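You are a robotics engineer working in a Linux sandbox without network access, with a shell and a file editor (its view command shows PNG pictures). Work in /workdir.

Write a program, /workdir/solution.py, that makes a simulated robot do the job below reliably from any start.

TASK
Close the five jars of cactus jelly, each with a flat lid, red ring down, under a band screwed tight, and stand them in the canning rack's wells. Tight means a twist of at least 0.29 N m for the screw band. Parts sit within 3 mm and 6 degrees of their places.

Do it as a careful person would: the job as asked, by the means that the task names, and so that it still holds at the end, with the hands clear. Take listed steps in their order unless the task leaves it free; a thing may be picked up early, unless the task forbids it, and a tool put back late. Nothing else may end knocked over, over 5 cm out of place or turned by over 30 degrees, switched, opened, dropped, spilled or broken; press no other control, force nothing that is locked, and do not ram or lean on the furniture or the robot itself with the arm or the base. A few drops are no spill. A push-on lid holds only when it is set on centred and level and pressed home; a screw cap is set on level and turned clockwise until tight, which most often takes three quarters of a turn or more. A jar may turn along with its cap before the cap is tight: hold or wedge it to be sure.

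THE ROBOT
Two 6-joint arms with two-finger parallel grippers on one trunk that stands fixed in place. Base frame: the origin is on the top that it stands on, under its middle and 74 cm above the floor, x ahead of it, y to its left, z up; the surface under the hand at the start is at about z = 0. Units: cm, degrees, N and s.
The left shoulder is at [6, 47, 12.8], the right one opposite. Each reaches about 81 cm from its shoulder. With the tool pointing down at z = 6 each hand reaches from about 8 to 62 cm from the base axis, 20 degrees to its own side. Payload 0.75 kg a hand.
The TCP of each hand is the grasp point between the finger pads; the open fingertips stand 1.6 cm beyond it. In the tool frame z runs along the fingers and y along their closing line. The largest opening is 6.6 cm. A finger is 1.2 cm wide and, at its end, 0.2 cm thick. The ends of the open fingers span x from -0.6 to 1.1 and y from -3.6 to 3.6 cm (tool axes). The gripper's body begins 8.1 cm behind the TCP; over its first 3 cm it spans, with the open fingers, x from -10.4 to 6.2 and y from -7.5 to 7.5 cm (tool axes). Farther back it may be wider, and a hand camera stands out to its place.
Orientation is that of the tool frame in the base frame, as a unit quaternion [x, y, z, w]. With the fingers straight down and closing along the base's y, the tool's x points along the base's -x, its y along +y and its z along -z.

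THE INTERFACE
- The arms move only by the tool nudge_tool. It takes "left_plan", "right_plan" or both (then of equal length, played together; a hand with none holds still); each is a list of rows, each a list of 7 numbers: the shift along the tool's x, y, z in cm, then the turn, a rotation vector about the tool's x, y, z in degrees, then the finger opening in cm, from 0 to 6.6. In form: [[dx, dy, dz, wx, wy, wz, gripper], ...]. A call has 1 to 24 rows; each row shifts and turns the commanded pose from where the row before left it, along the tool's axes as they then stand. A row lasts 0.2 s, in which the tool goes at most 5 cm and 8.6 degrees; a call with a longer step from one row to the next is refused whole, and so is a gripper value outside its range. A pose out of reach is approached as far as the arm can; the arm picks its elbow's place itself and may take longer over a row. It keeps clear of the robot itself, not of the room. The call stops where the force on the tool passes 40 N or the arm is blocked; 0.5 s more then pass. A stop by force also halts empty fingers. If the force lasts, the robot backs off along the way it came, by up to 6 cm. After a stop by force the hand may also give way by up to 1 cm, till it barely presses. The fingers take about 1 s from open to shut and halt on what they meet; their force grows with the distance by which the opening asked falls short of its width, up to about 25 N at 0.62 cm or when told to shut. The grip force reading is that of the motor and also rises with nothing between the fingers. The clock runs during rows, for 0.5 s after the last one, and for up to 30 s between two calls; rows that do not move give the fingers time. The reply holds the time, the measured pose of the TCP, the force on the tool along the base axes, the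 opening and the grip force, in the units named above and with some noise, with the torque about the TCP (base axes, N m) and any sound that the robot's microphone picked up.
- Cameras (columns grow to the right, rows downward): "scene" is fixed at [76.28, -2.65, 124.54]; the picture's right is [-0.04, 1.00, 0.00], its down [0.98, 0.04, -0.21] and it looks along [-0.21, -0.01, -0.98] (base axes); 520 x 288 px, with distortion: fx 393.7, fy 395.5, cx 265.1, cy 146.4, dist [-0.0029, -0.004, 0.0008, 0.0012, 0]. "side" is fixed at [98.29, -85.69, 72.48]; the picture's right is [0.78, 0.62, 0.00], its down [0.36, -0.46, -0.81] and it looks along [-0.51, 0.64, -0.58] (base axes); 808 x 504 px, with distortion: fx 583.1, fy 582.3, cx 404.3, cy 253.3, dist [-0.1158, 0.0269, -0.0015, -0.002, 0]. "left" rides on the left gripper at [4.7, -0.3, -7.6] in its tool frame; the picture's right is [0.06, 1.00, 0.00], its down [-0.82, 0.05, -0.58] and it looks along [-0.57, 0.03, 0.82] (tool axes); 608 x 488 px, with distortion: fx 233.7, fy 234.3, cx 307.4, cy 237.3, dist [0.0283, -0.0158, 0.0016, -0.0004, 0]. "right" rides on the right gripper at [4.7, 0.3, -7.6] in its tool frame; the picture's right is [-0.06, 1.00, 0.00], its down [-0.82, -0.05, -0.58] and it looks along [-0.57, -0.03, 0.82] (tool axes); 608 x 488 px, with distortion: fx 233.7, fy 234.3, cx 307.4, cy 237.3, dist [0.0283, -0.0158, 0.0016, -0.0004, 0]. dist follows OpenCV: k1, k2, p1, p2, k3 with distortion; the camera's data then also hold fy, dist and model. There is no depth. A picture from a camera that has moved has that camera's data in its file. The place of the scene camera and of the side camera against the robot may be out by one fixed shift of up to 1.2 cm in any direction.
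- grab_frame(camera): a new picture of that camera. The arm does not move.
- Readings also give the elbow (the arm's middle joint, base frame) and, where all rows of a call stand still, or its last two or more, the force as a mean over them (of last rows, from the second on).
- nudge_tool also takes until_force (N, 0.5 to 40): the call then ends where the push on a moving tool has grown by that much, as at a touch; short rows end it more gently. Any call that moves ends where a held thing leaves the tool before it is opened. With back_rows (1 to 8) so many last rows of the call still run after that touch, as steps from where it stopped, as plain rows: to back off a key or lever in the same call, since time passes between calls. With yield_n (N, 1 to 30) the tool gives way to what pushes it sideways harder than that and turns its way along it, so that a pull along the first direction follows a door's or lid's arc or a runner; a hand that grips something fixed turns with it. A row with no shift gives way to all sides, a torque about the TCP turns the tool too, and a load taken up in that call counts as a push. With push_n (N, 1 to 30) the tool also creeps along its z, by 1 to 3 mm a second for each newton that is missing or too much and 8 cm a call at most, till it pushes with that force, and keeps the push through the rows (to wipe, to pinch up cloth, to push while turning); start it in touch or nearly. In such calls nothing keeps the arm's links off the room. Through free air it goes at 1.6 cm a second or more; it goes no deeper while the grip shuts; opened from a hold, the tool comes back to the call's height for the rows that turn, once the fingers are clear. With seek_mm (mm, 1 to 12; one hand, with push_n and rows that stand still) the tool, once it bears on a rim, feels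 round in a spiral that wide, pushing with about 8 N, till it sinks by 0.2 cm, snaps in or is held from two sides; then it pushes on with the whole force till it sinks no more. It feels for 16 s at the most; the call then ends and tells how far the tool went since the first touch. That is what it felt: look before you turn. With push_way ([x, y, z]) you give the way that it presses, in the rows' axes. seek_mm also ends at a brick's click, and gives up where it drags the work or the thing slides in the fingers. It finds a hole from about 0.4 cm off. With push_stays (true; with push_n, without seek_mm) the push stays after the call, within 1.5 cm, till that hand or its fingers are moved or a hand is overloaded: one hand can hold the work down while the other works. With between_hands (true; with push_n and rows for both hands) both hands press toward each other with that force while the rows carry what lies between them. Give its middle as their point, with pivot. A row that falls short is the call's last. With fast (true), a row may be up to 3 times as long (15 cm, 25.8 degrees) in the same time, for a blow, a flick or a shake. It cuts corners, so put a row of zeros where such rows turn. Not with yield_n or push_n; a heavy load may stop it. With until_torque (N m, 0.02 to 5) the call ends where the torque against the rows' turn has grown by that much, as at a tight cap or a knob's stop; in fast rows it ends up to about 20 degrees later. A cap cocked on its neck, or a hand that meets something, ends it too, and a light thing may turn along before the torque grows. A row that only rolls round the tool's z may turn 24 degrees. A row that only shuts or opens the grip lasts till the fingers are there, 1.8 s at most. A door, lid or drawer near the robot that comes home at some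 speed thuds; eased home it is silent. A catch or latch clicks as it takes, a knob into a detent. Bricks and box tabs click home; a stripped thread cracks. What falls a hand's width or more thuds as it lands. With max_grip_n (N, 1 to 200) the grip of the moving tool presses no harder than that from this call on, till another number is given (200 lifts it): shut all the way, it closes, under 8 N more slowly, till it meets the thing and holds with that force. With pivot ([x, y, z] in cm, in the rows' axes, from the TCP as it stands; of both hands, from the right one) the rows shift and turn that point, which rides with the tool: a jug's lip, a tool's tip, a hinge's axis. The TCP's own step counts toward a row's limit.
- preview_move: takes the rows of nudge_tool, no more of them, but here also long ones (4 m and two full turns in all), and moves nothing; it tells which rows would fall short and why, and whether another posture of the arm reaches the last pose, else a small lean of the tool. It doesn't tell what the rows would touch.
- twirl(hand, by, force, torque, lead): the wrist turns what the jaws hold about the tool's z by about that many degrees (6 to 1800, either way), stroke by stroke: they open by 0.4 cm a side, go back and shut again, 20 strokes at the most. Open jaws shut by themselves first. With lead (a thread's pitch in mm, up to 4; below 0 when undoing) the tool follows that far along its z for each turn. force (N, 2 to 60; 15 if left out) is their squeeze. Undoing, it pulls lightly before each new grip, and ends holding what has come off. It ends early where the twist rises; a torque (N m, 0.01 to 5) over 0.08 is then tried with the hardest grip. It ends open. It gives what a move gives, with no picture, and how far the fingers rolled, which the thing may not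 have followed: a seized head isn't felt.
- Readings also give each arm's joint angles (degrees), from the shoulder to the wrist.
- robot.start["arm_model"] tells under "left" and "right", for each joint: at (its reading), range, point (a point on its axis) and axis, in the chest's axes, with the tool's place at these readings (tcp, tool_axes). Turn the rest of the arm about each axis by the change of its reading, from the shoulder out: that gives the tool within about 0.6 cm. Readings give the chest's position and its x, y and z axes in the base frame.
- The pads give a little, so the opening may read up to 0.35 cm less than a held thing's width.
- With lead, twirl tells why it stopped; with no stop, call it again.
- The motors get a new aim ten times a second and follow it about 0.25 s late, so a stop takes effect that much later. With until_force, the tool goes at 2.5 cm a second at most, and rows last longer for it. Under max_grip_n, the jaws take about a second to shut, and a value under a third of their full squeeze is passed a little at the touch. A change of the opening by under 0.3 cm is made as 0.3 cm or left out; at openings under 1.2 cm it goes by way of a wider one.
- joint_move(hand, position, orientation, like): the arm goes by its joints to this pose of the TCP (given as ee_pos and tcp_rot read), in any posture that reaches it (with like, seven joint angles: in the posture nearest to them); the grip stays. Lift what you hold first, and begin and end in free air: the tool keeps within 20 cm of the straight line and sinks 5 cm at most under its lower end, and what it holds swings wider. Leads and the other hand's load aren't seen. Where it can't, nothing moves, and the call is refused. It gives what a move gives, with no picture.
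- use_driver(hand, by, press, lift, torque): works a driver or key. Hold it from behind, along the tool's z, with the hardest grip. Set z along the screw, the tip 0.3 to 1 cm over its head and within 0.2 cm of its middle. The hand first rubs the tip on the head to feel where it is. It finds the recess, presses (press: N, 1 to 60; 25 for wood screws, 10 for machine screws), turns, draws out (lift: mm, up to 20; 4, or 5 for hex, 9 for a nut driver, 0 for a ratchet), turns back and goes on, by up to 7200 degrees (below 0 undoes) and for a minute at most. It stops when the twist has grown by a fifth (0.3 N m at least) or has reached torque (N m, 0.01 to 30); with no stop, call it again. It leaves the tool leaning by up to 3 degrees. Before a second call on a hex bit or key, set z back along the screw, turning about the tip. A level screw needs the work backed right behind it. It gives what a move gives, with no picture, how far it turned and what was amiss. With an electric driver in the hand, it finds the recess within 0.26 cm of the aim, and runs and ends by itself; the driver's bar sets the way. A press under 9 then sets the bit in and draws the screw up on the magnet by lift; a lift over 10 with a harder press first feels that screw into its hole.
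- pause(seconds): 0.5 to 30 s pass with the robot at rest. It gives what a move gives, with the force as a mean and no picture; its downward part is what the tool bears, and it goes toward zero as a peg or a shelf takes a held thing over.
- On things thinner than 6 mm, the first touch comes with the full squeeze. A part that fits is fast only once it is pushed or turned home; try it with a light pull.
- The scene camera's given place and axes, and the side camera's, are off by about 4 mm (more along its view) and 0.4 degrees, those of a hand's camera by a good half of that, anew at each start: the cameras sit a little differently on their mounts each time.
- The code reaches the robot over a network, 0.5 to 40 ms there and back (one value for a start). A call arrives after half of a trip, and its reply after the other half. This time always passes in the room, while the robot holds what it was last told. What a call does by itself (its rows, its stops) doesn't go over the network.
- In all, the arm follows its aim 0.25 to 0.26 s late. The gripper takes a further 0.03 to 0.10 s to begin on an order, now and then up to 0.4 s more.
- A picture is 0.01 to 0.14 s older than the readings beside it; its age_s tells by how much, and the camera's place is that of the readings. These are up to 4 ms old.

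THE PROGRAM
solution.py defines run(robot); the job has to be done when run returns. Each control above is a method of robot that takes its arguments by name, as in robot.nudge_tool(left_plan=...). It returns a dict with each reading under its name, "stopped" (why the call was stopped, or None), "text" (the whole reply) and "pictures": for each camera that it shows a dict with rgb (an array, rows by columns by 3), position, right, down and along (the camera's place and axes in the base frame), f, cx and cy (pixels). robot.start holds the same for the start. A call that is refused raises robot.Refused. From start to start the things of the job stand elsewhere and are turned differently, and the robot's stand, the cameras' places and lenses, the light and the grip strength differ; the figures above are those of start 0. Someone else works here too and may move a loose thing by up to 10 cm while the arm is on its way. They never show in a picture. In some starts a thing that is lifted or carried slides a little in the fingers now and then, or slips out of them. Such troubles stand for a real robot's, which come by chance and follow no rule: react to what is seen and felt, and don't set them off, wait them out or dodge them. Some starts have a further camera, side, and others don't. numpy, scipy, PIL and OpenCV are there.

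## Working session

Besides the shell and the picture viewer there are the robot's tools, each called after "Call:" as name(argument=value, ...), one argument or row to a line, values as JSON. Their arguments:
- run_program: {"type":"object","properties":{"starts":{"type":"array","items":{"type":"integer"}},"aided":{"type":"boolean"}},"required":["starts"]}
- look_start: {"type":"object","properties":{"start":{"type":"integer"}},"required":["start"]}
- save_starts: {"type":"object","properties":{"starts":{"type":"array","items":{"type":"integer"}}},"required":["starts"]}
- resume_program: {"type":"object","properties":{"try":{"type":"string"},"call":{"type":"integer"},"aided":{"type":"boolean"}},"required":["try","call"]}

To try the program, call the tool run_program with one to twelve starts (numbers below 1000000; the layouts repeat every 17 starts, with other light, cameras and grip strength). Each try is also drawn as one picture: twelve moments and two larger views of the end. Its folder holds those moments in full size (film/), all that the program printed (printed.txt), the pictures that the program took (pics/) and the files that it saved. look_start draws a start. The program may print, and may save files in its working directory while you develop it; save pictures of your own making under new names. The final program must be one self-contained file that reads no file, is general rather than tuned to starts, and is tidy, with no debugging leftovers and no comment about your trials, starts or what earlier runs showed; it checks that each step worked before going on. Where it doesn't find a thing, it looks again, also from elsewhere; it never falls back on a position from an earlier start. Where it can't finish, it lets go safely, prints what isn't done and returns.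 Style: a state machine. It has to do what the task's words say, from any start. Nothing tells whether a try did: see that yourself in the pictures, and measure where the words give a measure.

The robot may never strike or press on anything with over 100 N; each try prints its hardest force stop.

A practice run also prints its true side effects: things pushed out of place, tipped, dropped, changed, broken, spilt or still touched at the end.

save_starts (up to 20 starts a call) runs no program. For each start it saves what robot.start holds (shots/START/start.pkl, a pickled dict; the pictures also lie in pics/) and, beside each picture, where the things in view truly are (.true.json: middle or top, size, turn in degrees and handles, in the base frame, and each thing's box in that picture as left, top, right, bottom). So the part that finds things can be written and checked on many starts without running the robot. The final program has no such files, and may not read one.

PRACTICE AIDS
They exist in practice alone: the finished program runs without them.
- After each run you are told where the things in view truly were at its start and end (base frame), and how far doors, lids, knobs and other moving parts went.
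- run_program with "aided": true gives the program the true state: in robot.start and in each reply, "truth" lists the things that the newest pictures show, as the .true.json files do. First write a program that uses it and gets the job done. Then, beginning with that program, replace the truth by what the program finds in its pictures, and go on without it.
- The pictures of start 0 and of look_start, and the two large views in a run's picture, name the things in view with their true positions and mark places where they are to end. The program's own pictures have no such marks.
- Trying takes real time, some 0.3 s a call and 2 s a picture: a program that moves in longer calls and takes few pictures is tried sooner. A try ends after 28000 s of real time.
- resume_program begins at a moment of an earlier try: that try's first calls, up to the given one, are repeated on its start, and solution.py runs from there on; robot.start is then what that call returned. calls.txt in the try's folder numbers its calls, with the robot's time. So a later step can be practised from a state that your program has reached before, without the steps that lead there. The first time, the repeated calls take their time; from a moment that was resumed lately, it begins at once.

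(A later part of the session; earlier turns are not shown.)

```bash
cd /workdir && cat src/c_arm.py
```

```text
# ---------------------------------------------------------------- the arms

OPEN = 6.6
JOINTS = [0, 1, 3, 4, 5, 6]
BACKLASH = np.array([0.25, 0.2, 0.56, 0.1, 0.16, 0.33])
SOFTNESS = np.array([0.23, 0.23, 0.25, 0.0, 0.0, 0.0])  # degrees per N m
# How far off the readings may be: joint zeros (degrees), the arm's foot, the tool's place (cm) and its turn.
ERROR_SPREAD = np.array([0.01, 1.0, 1.0, 3.0, 3.0, 3.0, 0.01, 0.01, 0.5, 0.3, 0.3, 0.3, 0.4, 0.4, 0.4])


# The hand's bulk in the tool frame: rail, mount, camera and wrist, and one finger counted from its pad.
PALM = np.vstack([box((-2.5, 2.5), (-7.5, 7.5), (-8.1, -11.1)), box((-10.4, -6.0), (-2.2, 2.2), (-8.0, -12.0)),
                  box((3.2, 6.2), (-1.8, 1.8), (-7.6, -11.0)), box((-2.5, 2.5), (-2.5, 2.5), (-11.1, -22.5))])
FINGER = np.vstack([box((-2.0, 2.35), (0.75, 4.3), (-3.3, -6.5)), box((-1.1, 1.5), (0.3, 1.5), (-1.0, -1.4)),
                    box((TIP_FRONT, TIP_BACK), (0.0, TIP_THICK), (TIP_Z - 0.1, TIP_Z))])
# The links' undersides, from their joints: toward the next joint, along the joint's axis, and up.
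UPPER_ARM = np.vstack([box((12.0, 30.0), (-2.2, 2.2), (-1.4, -1.4), 1.2), box((28.3, 28.3), (-4.7, 4.7), (-7.6, -1.4), 1.2)]) @ turn(EY, 11.3)
FOREARM = np.vstack([box((0.0, 6.0), (-5.1, 5.1), (-1.7, -1.7), 1.5), box((7.5, 30.0), (-2.4, 2.4), (-2.2, -2.2), 1.6)])
CORNER, PAD = np.array([TIP_FRONT, 0.0, TIP_Z]), np.array([0.4, 0.0, TIP_Z])
BERTH = 2.0  # the room that the arms like to keep round them


class Link:
    """The robot and its newest readings."""

    def __init__(self, robot):
        self.robot, self.reading = robot, robot.start
        self.count = 0  # DEV
        self.truth = robot.start.get("truth")  # DEV

    def call(self, name, **arguments):
        self.count += 1  # DEV
        try:
            reply = getattr(self.robot, name)(**arguments)
        except self.robot.Refused as refusal:
            raise Trouble(f"the robot refused a call ({refusal})") from refusal
        if "left_ee_pos" in reply:
            self.reading = reply
        self.truth = reply.get("truth") or self.truth  # DEV
        return reply


class Linkage:
    """An arm's kinematics, and the errors of its readings as far as its camera has shown them."""

    def __init__(self, start, hand):
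        model, chest, origin = start["arm_model"][hand], np.array(start["chest axes"]).T, start["chest position"]
        self.zero, self.limits = np.array(model["at"])[JOINTS], np.array(model["range"])[JOINTS]
        self.points = np.array(model["point"])[JOINTS] @ chest.T + origin
        self.axes = unit(np.array(model["axis"])[JOINTS] @ chest.T)
        u, _, v = np.linalg.svd(chest @ np.array(model["tool_axes"]).T)
        self.tool = chest @ model["tcp"] + origin, u @ v
        self.error = np.zeros(len(ERROR_SPREAD))
        self.sightings = []

    def chain(self, q):
        """The tool's pose as it is read at these angles, and each joint's place and axis."""
        rotation, shift, points, axes = np.eye(3), np.zeros(3), [], []
        for point, axis, angle in zip(self.points, self.axes, q - self.zero):
            points.append(rotation @ point + shift)
            axes.append(rotation @ axis)
            joint = turn(axis, angle)
            rotation, shift = rotation @ joint, shift + rotation @ (point - joint @ point)
        return rotation @ self.tool[0] + shift, rotation @ self.tool[1], np.array(points), np.array(axes)

    def true_chain(self, q):
        p, r, points, axes = self.chain(q + self.error[:6])
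        foot, shift, twist = self.error[6:].reshape(3, 3)
        return p + foot + r @ shift, r @ to_matrix(twist), points + foot, axes

    @staticmethod
    def jacobian(point, points, axes):
        return np.vstack([cross(axes, point - points).T * RADIAN, axes.T])

    def angles(self, reading, hand):
        """The joint angles, refined by the finer readings of the tool and the elbow."""
        rough = np.array(reading[hand + "_joint angles"])[JOINTS]
        p, r, points, axes = self.chain(rough)
        elbow = self.jacobian(points[2], points, axes)[:3] * [1, 1, 0, 0, 0, 0]
        seen = Rotation.from_quat(reading[hand + "_tcp_rot"]).as_matrix()
        misfit = np.r_[reading[hand + "_ee_pos"] - p, to_vector(seen @ r.T), reading[hand + "_elbow"] - points[2]]
        weight = 1 / np.repeat([0.01, 0.04, 0.015, 0.04, 0.04], 3)
        rows = np.vstack([self.jacobian(p, points, axes), elbow, np.eye(6)]) * weight[:, None]
        return rough + np.linalg.lstsq(rows, np.r_[misfit, np.zeros(6)] * weight, rcond=None)[0]

    def solve(self, p, r, q, point=np.zeros(3)):
        """Angles near q for a true pose, and the miss. With a straight wrist it may turn round the tool's point."""
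        q, goal = np.array(q, float), p + r @ point
        weight = np.array([50, 50, 50, 5, 5, 0.5])
        for _ in range(40):
            at, axes_now, points, axes = self.true_chain(q)
            at = at + axes_now @ point
            misfit = np.r_[goal - at, to_vector(r @ axes_now.T)]
            calm = np.eye(6)[3] * max(np.cos(q[4] * RADIAN), 0) ** 16 / 6
            rows = np.vstack([self.jacobian(at, points, axes) * weight[:, None], calm, 0.02 * np.eye(6)])
            step = np.linalg.lstsq(rows, np.r_[misfit * weight, -calm @ q, np.zeros(6)], rcond=None)[0]
            q = np.clip(q + step / max(1, np.abs(step).max() / 15), *(self.limits + [3, -3]).T)
            if np.abs(step).max() < 0.005:
                break
        return q, size(misfit * [1, 1, 1, 0.1, 0.1, 0.02])

    def calibrate(self):
        """Finds the errors under which all sightings of each part agree, with level tops at their usual heights."""
        heights = dict(sighting[1:3] for sighting in self.sightings)
        keys, count, places = list(heights), len(self.error), {}
        for slack in (10.0, 4.0, 2.0, 2.0, 2.0):
            chains = {q: self.true_chain(np.array(q)) for q in {sighting[0] for sighting in self.sightings}}
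            basis, rows, misfits = np.eye(count + 3 * len(keys)), [], []
            for q, key, _, eye, centre, normal in self.sightings:
                p, r, points, axes = chains[q]
                at, up, sight, column = p + r @ centre, r @ normal, r @ (centre - eye), count + 3 * keys.index(key)
                row, weight = np.zeros((5, len(basis))), np.eye(5) / 0.05
                row[:3, :count] = np.c_[self.jacobian(at, points, axes)[:3], np.eye(3), r, cross(r.T, at - p).T * RADIAN]
                row[3:, :count] = np.c_[cross(axes, up).T, np.zeros((3, 6)), cross(r.T, up).T][:2] * RADIAN
                row[:3, column:column + 3] = -np.eye(3)
                far = max(size(sight), 15)
                weight[:3, :3] = np.vstack([spokes(unit(sight), 4)[:2] / (0.0025 * far), unit(sight) / (0.0007 * far ** 2)])
                rows.append(weight @ row)
                misfits.append(weight @ np.r_[places.setdefault(key, at) - at, -up[:2]])
            rows = np.vstack([*rows, basis[count + 2::3] / 0.1])
            misfits = np.concatenate([*misfits, [(heights[key] - places[key][2]) / 0.1 for key in keys]])
            weighted, prior = rows.T / (1 + (misfits / slack) ** 2), basis[:count] / ERROR_SPREAD[:, None]
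            step = np.linalg.solve(weighted @ rows + prior.T @ prior, weighted @ misfits - prior.T @ (self.error / ERROR_SPREAD))
            self.error = self.error + step[:count]
            places = {key: places[key] + shift for key, shift in zip(keys, step[count:].reshape(-1, 3))}
        self.fitness = np.median(np.abs(misfits[:5 * len(self.sightings)].reshape(-1, 5)), 0)  # DEV
        return places


class Arm:
    """Moves one hand by true poses, making up for the joints' friction, and takes its pictures."""

    def __init__(self, link, hand, room):
        start = link.robot.start
        self.link, self.hand, self.room, self.model = link, hand, room, Linkage(start, hand)
        self.shoulder, self.opening, self.load, self.held = self.model.points[1], OPEN, 0.0, None
        self.known, self.camera_errors, self.astray = (None, None), [], False
        self.restart()
        p, r = self.model.chain(self.q)[:2]
        mounted = Shot(start["pictures"][hand])
        mounted.move(-r.T @ p, r.T)
        self.mount = mounted.origin, mounted.axes

    def read(self, name):
        return np.array(self.link.reading[f"{self.hand}_{name}"])

    @property
    def q(self):
        if self.known[0] is not self.link.reading:
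            self.known = self.link.reading, self.model.angles(self.link.reading, self.hand)
        return self.known[1]

    @property
    def pose(self):
        return self.model.true_chain(self.q)[:2]

    @property
    def width(self):
        return float(self.read("gripper_width"))

    @property
    def carried(self):
        return self.held.moved(*self.pose)

    @property
    def gripping(self):
        return self.width > self.opening + 0.3

    def hold(self, part, load=0.0):
        p, r = self.pose
        self.held, self.load = part.moved(-r.T @ p, r.T), load

    def restart(self):
        """After a stop the robot's command is where the tool stands."""
        self.command, self.bias, self.aim = self.model.chain(self.q)[:2], np.zeros(6), self.pose

    def facing(self, p):
        return bearing(np.asarray(p) - self.shoulder)

    def play(self, rows, **options):
        for first in range(0, len(rows), 24):
            plan = [[float(v) for v in row] for row in rows[first:first + 24]]
            reply = self.link.call("nudge_tool", **{self.hand + "_plan": plan}, **options)
            self.astray = self.astray or any("out of reach" in name for name in reply)
            if any("out of reach" in name for name in reply): print("  !", self.link.count, [v for k, v in reply.items() if "reach" in k])  # DEV
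            if reply["stopped"]: print("  ! stop", self.link.count, [l for l in reply["text"].split("\n") if l.startswith(self.hand + "_") and l[len(self.hand) + 1] in "ecg" or ":" not in l[:22]], len(plan))  # DEV
            if reply["stopped"]:
                self.restart()
                raise Trouble(reply["stopped"].split(";")[0])

    def send(self, commands):
        """Commands one set of joint angles after the other."""
        rows = []
        for command in commands:
            (p0, r0), (p, r) = self.command, self.model.chain(command)[:2]
            spin = to_vector(r0.T @ r)
            n = int(max(1, np.ceil(size(p - p0) / 4.9), np.ceil(size(spin) / 8.5)))
            rows += [[*((r0 @ to_matrix(spin * i / n)).T @ (p - p0) / n), *(spin / n), self.opening] for i in range(n)]
            self.command = p, r
        self.play(rows)

    def lead(self, q, way, push=0.0):
        """How far the joints' command has to be ahead for them to move this way and push down with this force."""
        p, r, points, axes = self.model.chain(q)
        levers = [self.model.jacobian(at, points, axes)[2] / RADIAN / 100 for at in (p, points[2], points[4], p - 10 * r[:, 2])]
        torque = levers[0] * (self.load - push)
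        burden = np.eye(6)[1] * (sum(levers[1:]) + 0.12 * torque)
        sag = 1.25 * burden + 0.9 * np.eye(6)[1] + SOFTNESS * torque * [1, 0.35, 1, 1, 1, 1]
        return self.bias + sag + way * (BACKLASH + 0.5 * np.abs(burden))

    def track(self, path, learn=True):
        """Follows joint angles; each joint is led by its backlash, in the way that it is moving."""
        path = np.vstack([self.q, path])
        ways = np.clip(np.diff(path, axis=0) * (len(path) - 1) / 0.06, -1, 1)
        commands = [q + self.lead(q, way) for q, way in zip(path, np.vstack([ways[0], ways]))]
        self.send(commands[int(len(ways) == 1):])
        if learn:
            miss = path[-1] - self.q
            self.bias = np.clip(self.bias + (abs(ways[-1]) > 0.9) * np.where(abs(miss) > 0.25, 0.8, 0.5) * miss, -2.5, 2.5)

    def put(self, point, at, r=None, step=2.0, spin_step=6.0, exact=None, learn=True):
        """Takes a point of the tool straight to a place, and to within exact cm if that is given."""
        q, (p0, r0), r = self.q, self.pose, self.aim[1] if r is None else r
        spin, first, path = to_vector(r0.T @ r), p0 + r0 @ point, []
        n = int(max(1, np.ceil(size(at - first) / step), np.ceil(size(spin) / spin_step)))
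        for share in np.arange(1, n + 1) / n:
            axes = r0 @ to_matrix(spin * share)
            q, miss = self.model.solve(first + share * (at - first) - axes @ point, axes, q, point)
            if miss > (0.4 if share == 1 else 2.0):
                raise Trouble(f"the {self.hand} hand does not reach {at.round()}")
            path.append(q)
        self.track(path, learn)
        self.aim = at - r @ point, r
        if exact:
            self.settle(point, exact)

    def shift(self, by, **options):
        self.put(PAD, self.aim[0] + self.aim[1] @ PAD + by, **options)

    def settle(self, point, exact):
        """Trims the pose with as few joints as will do, since each joint that moves lands a little off."""
        weight, before = 1 / np.repeat([0.03, 0.4], 3), np.inf
        for _ in range(5):
            p, r, points, axes = self.model.true_chain(self.q)
            goal_p, goal_r = self.model.true_chain(self.model.solve(*self.aim, self.q, point)[0])[:2]
            misfit = np.r_[goal_p + goal_r @ point - p - r @ point, to_vector(goal_r @ r.T)]
            if size(misfit[:3]) < exact and size(misfit[3:]) < 1 or size(misfit[:3]) > max(0.3, 0.85 * before):
                return
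            before, choices = size(misfit[:3]), []
            for base, shoulder, elbow, roll in itertools.product((0, 1), repeat=4):
                rows = self.model.jacobian(p + r @ point, points, axes) * weight[:, None] * [base, shoulder, elbow, 1, 1, roll]
                step = np.linalg.solve(rows.T @ rows + 0.3 * np.eye(6), rows.T @ (misfit * weight))
                cost = size(rows @ step - misfit * weight) ** 2 + size(0.08 * rows) ** 2 + 0.3 * step @ step
                choices.append((cost, step))
            self.track([self.q + min(choices, key=lambda choice: choice[0])[1]])

    def posture(self, point, at, r, near=None):
        """Joint angles, elbow up and not stretched, that put a point of the tool at a place; None if there are none."""
        if near is None:
            base = self.model.zero[0] + self.model.axes[0, 2] * (self.facing(at) - self.facing(self.model.tool[0]))
            near = [base, 10, 80, 0, 90 - angle_between(r[:, 2], -UP), 0]
        q, miss = self.model.solve(at - r @ point, r, near, point)
        return q if miss < 0.25 and q[2] > 27 else None

    def bulk(self, q):
        """Points that fill the arm's links, the hand and what it holds."""
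        p, r, points, axes = self.model.true_chain(q)
        finger = FINGER + [0, self.opening / 2, 0]
        tool = np.vstack([PALM, finger, finger * [1, -1, 1], *([self.held.outline()] if self.held else [])])
        links = [points[first] + shape @ np.array([way, axes[1], cross(way, axes[1])]) for first, shape, way in
                 ((1, UPPER_ARM, unit(points[2] - points[1])), (2, FOREARM, unit(points[4] - points[2])))]
        return np.vstack([p + tool @ r.T, *links])

    def room_at(self, q, spare=()):
        return -np.inf if q is None else self.room.distance(self.bulk(q), spare)

    def raised(self, q, level):
        """The posture lifted, and drawn in as far as it must be, till the hand is above a level."""
        (p, r), rise = self.model.true_chain(q)[:2], level - self.bulk(q)[:-len(UPPER_ARM) - len(FOREARM), 2].min()
        for pull in (0.0, 0.3, 0.6, 1.0) if rise > 0 else ():
            lifted = self.posture(np.zeros(3), p + rise * (UP - pull * heading(self.facing(p))), r, q)
            if lifted is not None:
                return lifted
        return q

    def stages(self, q0, q1, step):
        """Into how many steps of this length the move between two postures falls."""
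        (p0, r0), (p1, r1) = self.model.true_chain(q0)[:2], self.model.true_chain(q1)[:2]
        spin = max(size(to_vector(r0.T @ r1)), np.abs(q1 - q0).max())
        return int(np.ceil(max(size(p1 - p0) / step, spin / (1.8 * step))))

    def route(self, start, goal, spare):
        """The lowest way between two postures that has room, as the postures at its corners."""
        routes = []
        for level in (0.0, 5.0, 9.0, 13.5, 17.0, 22.0, 29.0):
            corners = [start, self.raised(start, level), self.raised(goal, level), goal]
            path = np.vstack([np.linspace(a, b, self.stages(a, b, 2.5) + 1) for a, b in zip(corners, corners[1:])])
            gaps = np.array([self.room_at(q, spare) for q in path])
            steps = 0.4 * np.arange(len(path)) - 0.6
            wanted = np.minimum(BERTH, np.minimum(gaps[0] + steps, gaps[-1] + steps[::-1]))
            routes.append((np.min(gaps - wanted), corners))
            if routes[-1][0] >= 0:
                break
        spare_room, corners = max(routes, key=lambda route: route[0])
        if spare_room < 0: print("  ! tight route", self.hand, round(spare_room, 2))  # DEV
        if spare_room < -BERTH:
            raise Trouble(f"there is no free way for the {self.hand} arm")
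        return corners

    def travel(self, point, at, r, spare=(), exact=None):
        """Takes a point of the tool to a place, round what is in the way, starting and stopping gently."""
        goal = self.posture(point, at, r)
        if goal is None:
            raise Trouble(f"the {self.hand} hand does not reach {at.round()}")
        if self.astray:
            self.astray = False
            self.link.call("joint_move", hand=self.hand, position=self.read("ee_pos").tolist(),
                           orientation=self.read("tcp_rot").tolist(), like=self.read("joint angles").tolist())
            self.restart()
        corners = self.route(self.q, goal, spare)
        for a, b in zip(corners, corners[1:]):
            count = self.stages(a, b, 2.0 if self.load else 3.5)
            stops = np.linspace(a, b, int(np.ceil(count / 19)) + 1)
            for first, last in zip(stops, stops[1:]):
                speeds = np.r_[0.3, 0.7, np.ones(int(np.ceil(count / (len(stops) - 1))) - 1), 0.6, 0.25]
                self.track(first + np.outer(np.cumsum(speeds) / speeds.sum(), last - first))
        self.aim = at - r @ point, r
        if exact:
            self.settle(point, exact)

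    def view(self, place, distance, pitch, roll=0.0, yaw=0.0, study_fingers=False):
        """A picture of a place from this distance; the hand leans out farther where it must."""
        point = np.array([4.7 - 0.14 * distance, 0.0, 0.99 * distance - 7.6])
        for more in range(0, 50, 7):
            r = attitude(self.facing(place) + yaw, pitch + more, roll)
            if self.room_at(self.posture(point, place, r)) > 0.5 * BERTH:
                self.travel(point, place, r)
                shot = self.look(study_fingers)
                if self.held:
                    shot.hide(self.carried.outline(), 4)
                return shot
        raise Trouble(f"the {self.hand} camera gets no view of {place.round()}")

    def park(self):
        """Draws the hand back above the arm's own side of the top."""
        at = at_height(self.shoulder, 24.0) + 30.0 * EX
        if size(self.pose[0] - at) > 5:
            self.travel(PAD, at, attitude(0.0, 15.0))

    def fingers(self, opening, force=200.0):
        if opening < OPEN or min(self.opening, self.width + 0.03) < OPEN:
            self.opening = opening
            self.play([[0, 0, 0, 0, 0, 0, opening]], max_grip_n=force)
        return self.width

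    def let_go(self, opening=OPEN):
        self.held, self.load = None, 0.0
        self.fingers(opening)

    def withdraw(self):
        """Takes the hand away from whatever it was at: straight up with what it holds, else back along the fingers."""
        self.aim = p, r = self.pose
        if not self.held and self.opening < OPEN:
            self.fingers(OPEN if self.opening > 3 else 2.6)
        if p[2] < 15 or self.room_at(self.q) < 1:
            self.shift(4 * UP if self.held else -4 * r[:, 2], step=0.8, learn=False)

    def release(self):
        """The last resort: what is held is lowered till it touches, and let go."""
        with suppress(Trouble):
            if self.held:
                down = 2.0 * self.pose[1][2]
                self.play([[*-down, 0, 0, 0, self.opening]] * int(self.pose[0][2] / 2), until_force=15.0)
        with suppress(Trouble):
            self.let_go(OPEN if self.opening > 3 else 2.6)
            self.play([[0, 0, -2.0, 0, 0, 0, self.opening]] * 3)

    def look(self, study_fingers=False):
        """A picture of the hand camera, placed in the true frame."""
        shot = Shot(self.link.call("grab_frame", camera=self.hand)["pictures"][self.hand])
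        r = shot.axes.T @ self.mount[1]
        p, (at, axes_now, points, axes) = shot.origin - r @ self.mount[0], self.model.chain(self.q)
        rows, drift = self.model.jacobian(at, points, axes), np.r_[p - at, to_vector(r @ axes_now.T)]
        shot.q = self.q + np.linalg.solve(rows.T @ rows + 0.01 * np.eye(6), rows.T @ drift)
        shot.origin, shot.axes = self.mount
        if study_fingers:
            self.camera_errors.append(camera_error(shot, self.width, np.zeros(3)))
        best = sorted(self.camera_errors, key=lambda error: -error[1])[:5]
        shot.origin = shot.origin + (np.median([error[0] for error in best], 0) if best else 0)
        shot.hide_fingers(np.zeros(3), np.eye(3), self.width)
        shot.tool = np.zeros(3), np.eye(3)
        self.place(shot)
        keep(self, shot)  # DEV
        return shot

    def place(self, shot):
        """Puts a shot where the newest calibration has it."""
        (p0, r0), (p, r) = shot.tool, self.model.true_chain(shot.q)[:2]
        shot.move(p - r @ r0.T @ p0, r @ r0.T)
        shot.tool = p, r

    def note(self, shot, key, height, seen):
        p, r = shot.tool
        self.model.sightings.append((tuple(shot.q), key, height, (shot.origin - p) @ r, (seen.centre - p) @ r, seen.normal @ r))
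```

```bash
cd /workdir && cat src/d_find.py src/e_room.py; sed -n 1,330p src/f_job.py | head -c 16000
```

```text
# ---------------------------------------------------------------- finding the parts

USUAL_TOP = {"lid": 2.58, "band": 2.65, "jar": 10.6}


def kind_by_colour(shot, centre, normal=UP):
    red, _, grey = colour_shares(shot, centre, normal, [0.6, 1.4, 2.1])
    _, gold_rim, grey_rim = colour_shares(shot, centre, normal, [3.0, 3.2, 3.4])
    if gold_rim > 0.35:
        return "band"
    if red > 0.15:
        return "jar"
    return "lid" if min(grey, grey_rim) > 0.5 else None


def parts_in(shot, kinds, height, rough=False):
    """The parts of these kinds that a picture shows with their tops near a height. Rough, while its tilt is unknown."""
    found = []
    for centre, score in zip(*round_things(shot, height, 36)):
        kind, distance = kind_by_colour(shot, centre), size(centre - shot.origin)
        if score > 0.45 and kind in kinds:
            part = locate(shot, kind, centre, UP, 1.0, 0.1 * distance if rough else 1.6, 8.0)
            if part.quality > 0.35 and part.shown > 0.4:
                found.append(part)
    return found


def on_plane(shot, point, height):
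    """Where the line of sight through a point meets a level plane."""
    way = point - shot.origin
    return shot.origin + way * (height - shot.origin[2]) / way[2]


def adjust(arm, shots, kinds):
    """Calibrates an arm by pictures of the parts as they lie."""
    places = {}
    for rough in (True, False):
        arm.model.sightings = []
        for shot in shots:
            arm.place(shot)
            for part in parts_in(shot, kinds, USUAL_TOP[kinds[0]], rough):
                at = on_plane(shot, part.centre, USUAL_TOP[part.kind])
                near = [key for key in places if key[0] == part.kind and apart(places[key], at) < 4.5]
                if part.shown > 0.6 and size(at - shot.origin) < (33 if rough else 38):
                    arm.note(shot, near[0] if near else (part.kind, at.tobytes()), USUAL_TOP[part.kind], part)
            if rough and arm.model.sightings:
                places = arm.model.calibrate()
    if len(arm.model.sightings) < 6:
        raise Trouble(f"the {arm.hand} camera sees too few parts to be calibrated")
    arm.model.calibrate()


# ---------------------------------------------------------------- the fixtures

CARD_SIZE, CARD_LEAN = (30.4, 42.0), 28.0
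MAT_SIZE, MAT_TOP = (32.8, 40.2), 1.0
BOARD_SIZE = (33.0, 27.6)
RACK_RADIUS, RACK_FLOOR = 12.3, 0.8
WELLS, WELL_CIRCLE, WELL_HEIGHT = 5, 8.33, 3.65


class Spot:
    """Where a fixture stands and how it is turned."""

    def __init__(self, x, y, yaw=0.0, quality=0.0):
        self.origin, self.yaw, self.axes, self.quality = np.array([x, y, 0.0]), yaw, turn(UP, yaw), quality

    def world(self, points):
        return np.asarray(points, float) @ self.axes.T + self.origin

    def local(self, points):
        return (np.asarray(points, float) - self.origin) @ self.axes

    def inside(self, point, extent):
        """How far a point lies inside the fixture's edge."""
        return float(np.min(np.array(extent) / 2 - np.abs(self.local(point)[:2])))


def frame_outline(length, width):
    """Points round a rectangle and the outward way at each."""
    run = np.linspace(-0.46, 0.46, 16)[:, None]
    sides = [(sign * a * depth / 2 + run * b * breadth, sign * a + 0 * run)
             for a, b, depth, breadth in ((EX, EY, length, width), (EY, EX, width, length)) for sign in (1, -1)]
    return np.vstack([side[0] for side in sides]), np.vstack([side[1] for side in sides])


def outline(name):
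    if name == "rack":
        return RACK_RADIUS * spokes(UP, 48) + RACK_FLOOR * UP, spokes(UP, 48)
    if name == "card":
        points, outward = frame_outline(*CARD_SIZE)
        lean, low = turn(EY, 90 - CARD_LEAN), points[:, 0] > -0.15 * CARD_SIZE[0]
        return (points[low] - CARD_SIZE[0] / 2 * EX) @ lean.T, outward[low] @ lean.T
    points, outward = frame_outline(*(MAT_SIZE if name == "mat" else BOARD_SIZE))
    return points + MAT_TOP * UP, outward


def fit_outline(shot, name, middle, spans):
    """Finds a pale fixture on the wooden top, by the step in colour round it; spans are x, y and turn."""
    points, outward = outline(name)
    r, g, b = np.moveaxis(cv2.GaussianBlur(shot.image, (0, 0), 0.8), 2, 0)
    warmth = np.where((r + g + b > 130) & (shot.clear > 0), (r - b + 2 * (r - g)) / (r + g + b + 30), np.nan)
    best, spans = np.array(middle, float), np.array(spans, float)
    for step in (1.2, 0.4, 0.15):
        steps = np.array([step, step, 2.5 * step])
        xs, ys, yaws = (at + gap * np.arange(-(span // gap), span // gap + 1) for at, span, gap in zip(best, spans, steps))
        places, found = np.array(list(itertools.product(xs, ys, [0.0])))[:, None], []
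        for yaw in yaws:
            inner, outer = (shot.pick(warmth, shot.project(places + (points + side * (0.3 + step / 2) * outward) @ turn(UP, yaw).T))
                            for side in (-1, 1))
            score = np.mean(np.tanh(np.nan_to_num(outer - inner) / 0.05), 1)
            found.append((score.max(), *places[score.argmax(), 0, :2], yaw))
        quality, *best = max(found)
        spans = np.minimum(spans, 1.5 * steps)
    return Spot(*best, quality)


def wells_of(rack):
    return [rack.world(WELL_CIRCLE * heading(72.0 * k) + WELL_HEIGHT * UP) for k in range(WELLS)]


def find_rack(shot, guess, span):
    """The rack's place by its plate, and its turn by its rings; of the five like turns, the nearest to the guess."""
    x, y = fit_outline(shot, "rack", (*guess.origin[:2], 0.0), (span, span, 0.0)).origin[:2]
    shifts = np.array(list(itertools.product(range(-6, 7, 2), repeat=2)))

    def rings_show(rack):
        drawn = [edge_pixels(shot, edge, well, UP, 40)[1:3] for well in wells_of(rack) for edge in EDGES["well"]]
        pixels, outward = np.concatenate(drawn, axis=1)
        strength = np.maximum(shot.edge_strength(pixels[:, None] + shifts, outward, GREY, 0, 1.4), 0)
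        return np.sum(shot.shows(pixels[:, None] + shifts) * strength / (strength + 4), 0).max()

    return max((Spot(x, y, guess.yaw + yaw) for yaw in np.arange(-36, 36, 1.5)), key=rings_show)


def wells_in(shot, rack, numbers=range(WELLS)):
    """The rings that a picture shows well, by their numbers."""
    seen = {k: locate(shot, "well", wells_of(rack)[k], UP, 0.8, 0.5, 1.0) for k in numbers}
    return {k: well for k, well in seen.items() if well.quality > 0.38 and well.shown > 0.5}


def rack_through(centres, weights, guess):
    """The rack whose wells lie nearest to these centres; a single well leaves its turn as guessed."""
    numbers = list(centres)
    given = np.array([centres[k][:2] for k in numbers])

    def misfit(x):
        gaps = (np.array(wells_of(Spot(*x)))[numbers, :2] - given) * np.array(weights)[:, None]
        return np.r_[gaps.ravel(), 0.02 * (x[2] - guess.yaw)]

    return Spot(*least_squares(misfit, [*guess.origin[:2], guess.yaw], loss="soft_l1", f_scale=0.06).x)


class Room:
    """The fixtures and the loose parts as they were last seen."""

    def __init__(self, scene):
        self.parts = []
        self.fit(scene)

    def fit(self, scene):
        self.card = fit_outline(scene, "card", (28, -5, 0), (14, 16, 24))
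        self.mat = fit_outline(scene, "mat", (52, 28, 0), (14, 14, 15))
        self.board = fit_outline(scene, "board", (52, -40, 0), (14, 14, 15))
        self.rack = fit_outline(scene, "rack", (50, -5, 0), (20, 20, 0))

    def floor(self, point):
        """The height of the surface under a point."""
        if max(self.mat.inside(point, MAT_SIZE), self.board.inside(point, BOARD_SIZE)) > 0:
            return MAT_TOP
        return RACK_FLOOR if apart(point, self.rack.origin) < RACK_RADIUS else 0.0

    def shift(self, by):
        self.card, self.mat, self.board, self.rack = (
            Spot(*(spot.origin + by)[:2], spot.yaw) for spot in (self.card, self.mat, self.board, self.rack))

    def card_distance(self, points):
        half = np.array([*CARD_SIZE, 1.0]) / 2
        return beyond(np.abs(self.card.local(points) @ turn(EY, 90 - CARD_LEAN) + half * [1, 0, 1]) - half).min()

    def distance(self, points, spare=()):
        """The least distance of these points from the card, the rack and the parts, but for the spared ones."""
        gaps = [self.card_distance(points)]
        gaps += [part.distance(points).min() for part in self.parts if part not in spare]
        if self.rack not in spare:
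            gaps.append(Part("rack", at_height(self.rack.origin, BULK["rack"][1])).distance(points).min())
        return float(min(gaps))

    def hide_card(self, shot):
        """Its drawings of bands and jars are not to be taken for parts."""
        points = self.card.world(box((-CARD_SIZE[0], 0), np.array([-0.5, 0.5]) * CARD_SIZE[1], (0, 0)) @ turn(EY, 90 - CARD_LEAN).T)
        ahead = points[unit(points - shot.origin) @ shot.axes[2] > 0.45]
        if len(ahead) > 2:
            shot.hide(ahead, 2)

    def of_kind(self, *kinds):
        return [part for part in self.parts if part.kind in kinds]

    def at(self, part):
        """What is now known to be in a part's place."""
        return next((known for known in self.of_kind(part.kind) if apart(known.centre, part.centre) < 3.5), part)

    def forget(self, *parts):
        self.parts = [part for part in self.parts if part not in parts]

    def learn(self, part):
        """Takes note of a part, in place of whatever was known to be there."""
        self.forget(*[known for known in self.parts if apart(known.centre + known.foot, part.centre + part.foot) < 2 * 3.5])
        self.parts.append(part)
        return part


# ---------------------------------------------------------------- the job

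JAR_HEIGHT, CLOSED_HEIGHT = BULK["jar"][1], BULK["closed jar"][1]
JAR_WEIGHT = 4.0
KINDS = ("jar", "lid", "band")  # in the order in which they are put together
TIGHT = 0.29  # N m
MOST_TROUBLES, MOST_SETBACKS = 40, 8  # in all, and without any progress between them
NECK_GRIP = 1.4  # below the mouth
BODY_GRIP, BODY_CHORD = 6.4, 0.78  # above the foot, and short of the axis
HANGING_LEAN, ENTRY_LEAN = 17.0, 10.0  # a closed jar's lean in the fingers, and as it enters its ring
BODY_PITCHES, YAWS = (46.0, 55.0), (0, 10, -10, 20, -20, 30, -30)
PRESS_POINT, PRESS_OPENING = np.array([0.2, 0.0, TIP_Z]), 6.25
# Views for calibration: ahead, aside, distance, pitch, roll and yaw.
VIEWS = [(-6, -6, 28, 0, 0, 0), (-4, 6, 26, 0, 60, 0), (0, 0, 24, 5, 130, 0), (0, -3, 24, 10, 60, 0), (8, 0, 26, 30, 0, 0),
         (0, -3, 24, 15, -60, 0), (-2, 2, 24, 5, -130, 0), (-3, -2, 22, 22, -55, 35), (-2, -3, 22, 28, 0, -30)]


class Grip:
    """Where a point of the tool goes, counted from the top of a part, and how the tool is turned.

    Its stops are the places that it passes there: how far ahead, and how far up."""

    def __init__(self, point, offset, r, stops=((0.0, 0.0), (-3.0, 3.0))):
        self.point, self.offset, self.r = point, offset, r
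        self.ahead = unit(cross(r[:, 1], UP))
        self.stops = [offset + ahead * self.ahead + up * UP for ahead, up in stops]


def lid_grips(yaw, normal, height):
    """A lid is wider than the hand opens, so the fingers' corners take it just short of its middle."""
    for off, pitch in itertools.product((0, 20, -20, 40, -40), (20, 28, 36, 43) if height > 1 else (5, 12, 20)):
        depth, tilt = min(0.42, height - np.sin(pitch * RADIAN)), swing(UP, normal)
        yield Grip(CORNER, tilt @ (-(0.74 - 0.006 * (pitch - 20)) * heading(yaw + off) - depth * UP), tilt @ attitude(yaw + off, pitch))


def band_grips(yaw, normal):
    """A band is pinched by its wall."""
    for off, pitch, side in itertools.product((0, 25, -25, 50, -50), (15, 3, 27), (1, -1)):
        r = swing(UP, normal) @ attitude(yaw + off, pitch)
        yield Grip(PAD, -side * 3.25 * r[:, 1] - (0.55 - 0.5 * np.sin(pitch * RADIAN)) * normal, r)


def neck_grips(yaw, pitch):
    return [Grip(PAD, -NECK_GRIP * UP, attitude(yaw + off, pitch)) for off in YAWS]


def body_grips(yaw, pitch, in_rack=False):
    """A closed jar is wider than the hand opens, too. It is tipped as it is taken, so it is set down more flatly."""
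    stops = ((-2.0, 0.0), (0.0, 0.0), (1.2, 3.0)) if in_rack else ((-2.0, 0.0), (2.4, 1.0))
    return [Grip(CORNER, (BODY_GRIP - CLOSED_HEIGHT) * UP - BODY_CHORD * heading(yaw + off),
                 attitude(yaw + off, pitch + in_rack * (HANGING_LEAN - ENTRY_LEAN)), stops) for off in YAWS]


def crowding(gap):
    """The cost of having no more room than this."""
    return np.exp(-1.5 * np.maximum(gap, -5.0))


def levelled(r, held):
    """The tool's axes, turned so that what it holds is level."""
    return swing(r @ held.normal, UP) @ r


def seen_well(part):
    return part.quality > 0.4 and part.shown > 0.3


class Work(Part):
    """The jar that is being closed: the kind of part that is uppermost on it, and how far its band has been turned."""

    def __init__(self, centre, closed=False):
        super().__init__("jar", centre)
        self.top, self.strokes, self.tight = "band" if closed else "jar", int(closed), closed


class Job:
    """The states of the job. Each does one step, checks it, and gives the state that comes next."""

    def __init__(self, robot):
        self.link, self.room = Link(robot), Room(Shot(robot.start["pictures"]["scene"]))
        self.arms = self.left, self.right = [Arm(self.link, hand, self.room) for hand in ("left", "right")]
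        self.busy = self.left  # the arm that worked last
        self.station = None  # the spot of the mat where the jars are closed
        self.work = None
        self.stowed = {}  # the closed jars, by their wells
        self.free_twists = []  # what it takes to turn a band that is still loose
        self.troubles = self.setbacks = 0

    def run(self, state):
        while state:
            checkpoint(self, state)  # DEV
            try:
                state = state()
            except Trouble as trouble:
                state = self.recover(trouble)

    @property
    def change(self):
        """A step that has failed is tried again from another side."""
        return (0, 0, 12, -12, 22, -22)[self.setbacks % 6]

    # ------------------------------------------------------------ looking

    def make_way_for(self, arm):
        """One arm works at a time; the other waits on its own side."""
        (self.left if arm is self.right else self.right).park()
        self.busy = arm
        return arm

    def scene(self):
        return Shot(self.link.call("grab_frame", camera="scene")["pictures"]["scene"])

    def domain(self, arm):
        """The fixture that an arm takes its parts from, and their kinds."""
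        return (self.room.mat, ("lid", "band")) if arm is self.left else (self.room.board, ("jar",))

    def loose(self, kind):
        return [part for part in self.room.of_kind(kind) if part is not self.work]

    def missing(self, kind):
        """How many parts of a kind must be lying loose without being known."""
        used = self.work is not None and KINDS.index(kind) <= KINDS.index(self.work.top)
        held = sum(arm.held.kind in (kind, "closed jar") for arm in self.arms if arm.held)
        return WELLS - len(self.stowed) - used - held - len(self.loose(kind))

    def notice(self, shot, kinds):
        """Takes note of the loose parts that a picture shows near by. One too many is one that has been moved."""
        self.room.hide_card(shot)
        taken = [jar for jar in (self.work, *self.stowed.values()) if jar]
        found = [part for part in parts_in(shot, kinds, USUAL_TOP[kinds[0]] - 0.5) if part.shown > 0.55
                 and size(part.centre - shot.origin) < 40 and all(apart(part.centre, jar.centre) > 6 for jar in taken)]
        new = [part for part in found if all(apart(part.centre, known.centre) > 3.5 for known in self.loose(part.kind))]
        for part in found:
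            self.room.learn(part)
        for part in new:
            tell(self, "new", part)  # DEV
            unseen = [known for known in self.loose(part.kind) if known not in found and apart(known.centre, part.centre) < 12]
            if unseen and self.missing(part.kind) < 0:
                self.room.forget(min(unseen, key=lambda known: apart(known.centre, part.centre)))

    def search(self, arm):
        """Looks over an arm's side of the top, from place after place, till all its parts are known."""
        fixture, kinds = self.domain(arm)
        for ahead, aside in ((0, 0), (8, -9), (8, 9), (-10, 9), (-10, -9), (0, -22), (0, 22)):
            if max(map(self.missing, kinds)) > 0:
                place = fixture.world([ahead, aside, USUAL_TOP[kinds[0]]])
                self.notice(self.make_way_for(arm).view(place, 22, 15, yaw=self.change), kinds)

    def calibrate(self, arm):
        """Learns the errors of an arm's readings. Gives the rack and the parts as that arm sees them."""
        room, (fixture, kinds) = self.room, self.domain(arm)
        axes = turn(UP, arm.facing(fixture.origin))
        middle = at_height(arm.shoulder, USUAL_TOP[kinds[0]]) + min(apart(arm.shoulder, fixture.origin), 45) * axes[:, 0]
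        shots = [arm.view(middle + axes @ [ahead, aside, 0], *pose, study_fingers=True) for ahead, aside, *pose in VIEWS]
        for shot in shots:
            room.hide_card(shot)
        adjust(arm, shots, kinds)
        rack = room.rack
        for distance, pitch in ((24, 25), (20, 46)):
            shot = arm.view(at_height(rack.origin, WELL_HEIGHT), distance, pitch)
            rack = find_rack(shot, rack, 4.0)
            for k, well in wells_in(shot, rack).items():
                arm.note(shot, ("well", k), WELL_HEIGHT, well)
        places = arm.model.calibrate()
        wells = {key[1]: at for key, at in places.items() if key[0] == "well"}
        if len(wells) < 3:
            raise Trouble("the rack's wells are not seen")
        log("calibrated", arm.hand, len(arm.model.sightings), arm.model.error, arm.model.fitness, len(wells), rack.yaw)  # DEV
        arm.park()
        return rack_through(wells, np.ones(len(wells)), rack), [Part(key[0], at) for key, at in places.items() if key[0] in kinds]

    def join_frames(self, seen):
        """Each arm tells how far off the rack is, though not quite which way; together they tell where it is."""
        def misfit(x):
            return [apart(x, arm.shoulder) - apart(rack.origin, arm.shoulder) for arm, (rack, _) in seen.items()]

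        origin = at_height(least_squares(misfit, self.room.rack.origin[:2]).x, 0.0)
        log("scene shift", origin - self.room.rack.origin, origin)  # DEV
        self.room.shift(origin - self.room.rack.origin)
        for arm, (rack, parts) in seen.items():
            error = arm.facing(origin) - arm.facing(rack.origin)
            arm.model.error[0] += error * arm.model.axes[0, 2]
            for part in parts:
                self.room.learn(part.moved(arm.shoulder - turn(UP, error) @ arm.shoulder, turn(UP, error)))
            self.room.rack = Spot(*origin[:2], rack.yaw + error)
            log("  ", arm.hand, "%.2f %.2f" % (error, self.room.rack.yaw))  # DEV

    def examine(self, shot, part, reach=2.5):
        """Finds a part again in a picture from close by. Where it is gone, notes what is seen instead."""
        found = locate(shot, part.kind, part.centre, part.normal, reach, 0.6 * reach, 8.0)
        self.room.forget(part)
        tell(self, "examine", found)  # DEV
        if seen_well(found) and abs(found.centre[2] - part.centre[2]) < 1.8:
            if reach < 2 or kind_by_colour(shot, found.centre, found.normal) in (part.kind, None):
                return self.room.learn(found)
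        self.notice(shot, ("jar",) if part.kind == "jar" else ("lid", "band"))
        raise Trouble(f"the {part.kind} is not where it was")

    def measure_hold(self, arm, shot):
        """Finds how a part sits in the fingers, where it may have slid or swivelled, and masks it in the picture."""
        p, r = shot.tool
        for reach, swivel in ((1.2, 0), (2.2, 0), (1.5, 14), (1.5, -14), (1.5, 28), (1.5, -28)):
            guess = arm.held.moved(PAD - turn(EY, swivel) @ PAD, turn(EY, swivel)).moved(p, r)
            found = locate(shot, guess.kind, guess.centre, guess.normal, reach, 0.66 * reach, 10.0)
            log("hold", found.kind, "q %.2f %.2f" % (found.quality, found.shown), "moved", found.centre - guess.centre, "%.1f" % angle_between(found.normal, guess.normal), "w", arm.width, arm.read("finger_force"), "ahead/up", ((found.centre - shot.tool[0] - shot.tool[1] @ CORNER) @ np.array([cross(shot.tool[1][:, 1], UP), UP]).T))  # DEV
            if seen_well(found):
                tell(self, "hold", found)  # DEV
                arm.held = found.moved(-r.T @ p, r.T)
                shot.hide(found.outline(), 4)
                return True
        return False

    def check_hold(self, arm):
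        shot = arm.look()
        if not (arm.gripping and self.measure_hold(arm, shot)):
            raise Trouble(f"the {arm.held.kind} does not sit in the fingers as it should")
        return shot

    def top_of_work(self, arm):
        """The part that is uppermost on the jar in work, which may have been moved."""
        jar, others = self.work, [*self.stowed.values(), *self.loose("jar")]
        for distance, pitch in ((15, 20), (26, 15)):
            shot = arm.view(jar.centre, distance, pitch, yaw=self.change)
            self.room.hide_card(shot)
            tops = [top for top in parts_in(shot, KINDS, jar.centre[2] + 0.4) if abs(top.centre[2] - jar.centre[2]) < 2.5
                    and apart(top.centre, jar.centre) < 12 and all(apart(top.centre, other.centre) > 5 for other in others)]
            if tops:
                top = min(tops, key=lambda top: apart(top.centre, jar.centre))
                log("work shows", top.kind, "off %.2f rise %.2f lean %.1f" % (apart(top.centre, jar.centre), top.centre[2] - jar.centre[2], top.lean))  # DEV
                tell(self, "top", top)  # DEV
                return top, shot
        if self.setbacks > 2:
            self.room.forget(self.work)
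            self.work = None
        raise Trouble("the jar in work is not seen")

    # ------------------------------------------------------------ planning

    def room_for(self, arm, part, grip, spare=()):
        """How much room an arm has in a grip, and on the last bit of the way to it."""
        return min(arm.room_at(arm.posture(grip.point, part.centre + stop, grip.r), (part, *spare)) for stop in grip.stops)

    def best_grip(self, arm, parts, grips, spare=(), enough=0.75 * BERTH):
        """The first of these parts and its grips that has enough room, or else the one with the most."""
        tried = []
        for part in parts:
            for grip in grips(part):
                tried.append((self.room_for(arm, part, grip, spare), part, grip))
                if tried[-1][0] > enough:
                    return part, grip
        gap, part, grip = max(tried, key=lambda option: option[0], default=(-1, None, None))
        log("  ! little room", arm.hand, "%.2f" % gap)  # DEV
        if gap < 0:
            raise Trouble(f"the {arm.hand} hand has no room to take the next part" if tried else "a part is missing")
        return part, grip

    def jar_in(self, well):
        return Part("closed jar", at_height(wells_of(self.room.rack)[well], RACK_FLOOR + CLOSED_HEIGHT))

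    def waiting_jars(self):
        """The open jars in the order in which they are taken: those that crowd the rack go first."""
        return sorted(self.loose("jar"), key=lambda jar: apart(jar.centre, self.room.rack.origin))

    def gaps_round(self, jar):
        """By arm and pitch, the room in each grip on a closed jar: to the card, each well's jar and each waiting jar."""
        others, tables = [*map(self.jar_in, range(WELLS)), *self.waiting_jars()], {}
        for arm, pitch in itertools.product((self.left, self.right), BODY_PITCHES):
            table = [np.full(1 + len(others), -np.inf)]
            for grip in body_grips(arm.facing(jar.centre), pitch, apart(jar.centre, self.room.rack.origin) < RACK_RADIUS):
                postures = [arm.posture(grip.point, jar.centre + stop, grip.r) for stop in grip.stops]
                if all(q is not None for q in postures):
                    points = np.vstack([arm.bulk(q) for q in postures])
                    gaps = [self.room.card_distance(points), *(other.distance(points).min() + 0.4 for other in others)]
                    table.append(np.minimum(gaps, 0.12 * (min(q[2] for q in postures) - 22)))
            tables[arm, pitch] = np.array(table)
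        return tables

    def best_order(self, spot, at_wells):
        """The least crowded way to fill the free wells from a spot: its cost, and the first well, arm and pitch."""
        at_spot, options = self.gaps_round(Part("closed jar", spot + CLOSED_HEIGHT * UP)), []
        waiting = 1 + WELLS + np.arange(len(self.waiting_jars()))[0 if self.work else 1:]

        @cache
        def cheapest(well, filled):
            standing = [0, *(1 + k for k in (*self.stowed, *filled)), *waiting[len(filled):]]
            costs = {way: sum(crowding(tables[way][:, standing].min(1).max()) for tables in (at_spot, at_wells[well])) for way in at_spot}
            way = min(costs, key=costs.get)
            return costs[way], well, *way

        for order in itertools.permutations(set(range(WELLS)) - set(self.stowed)):
            steps = [cheapest(well, frozenset(order[:n])) for n, well in enumerate(order)]
            options.append((sum(step[0] for step in steps), *steps[0][1:]))
 
```

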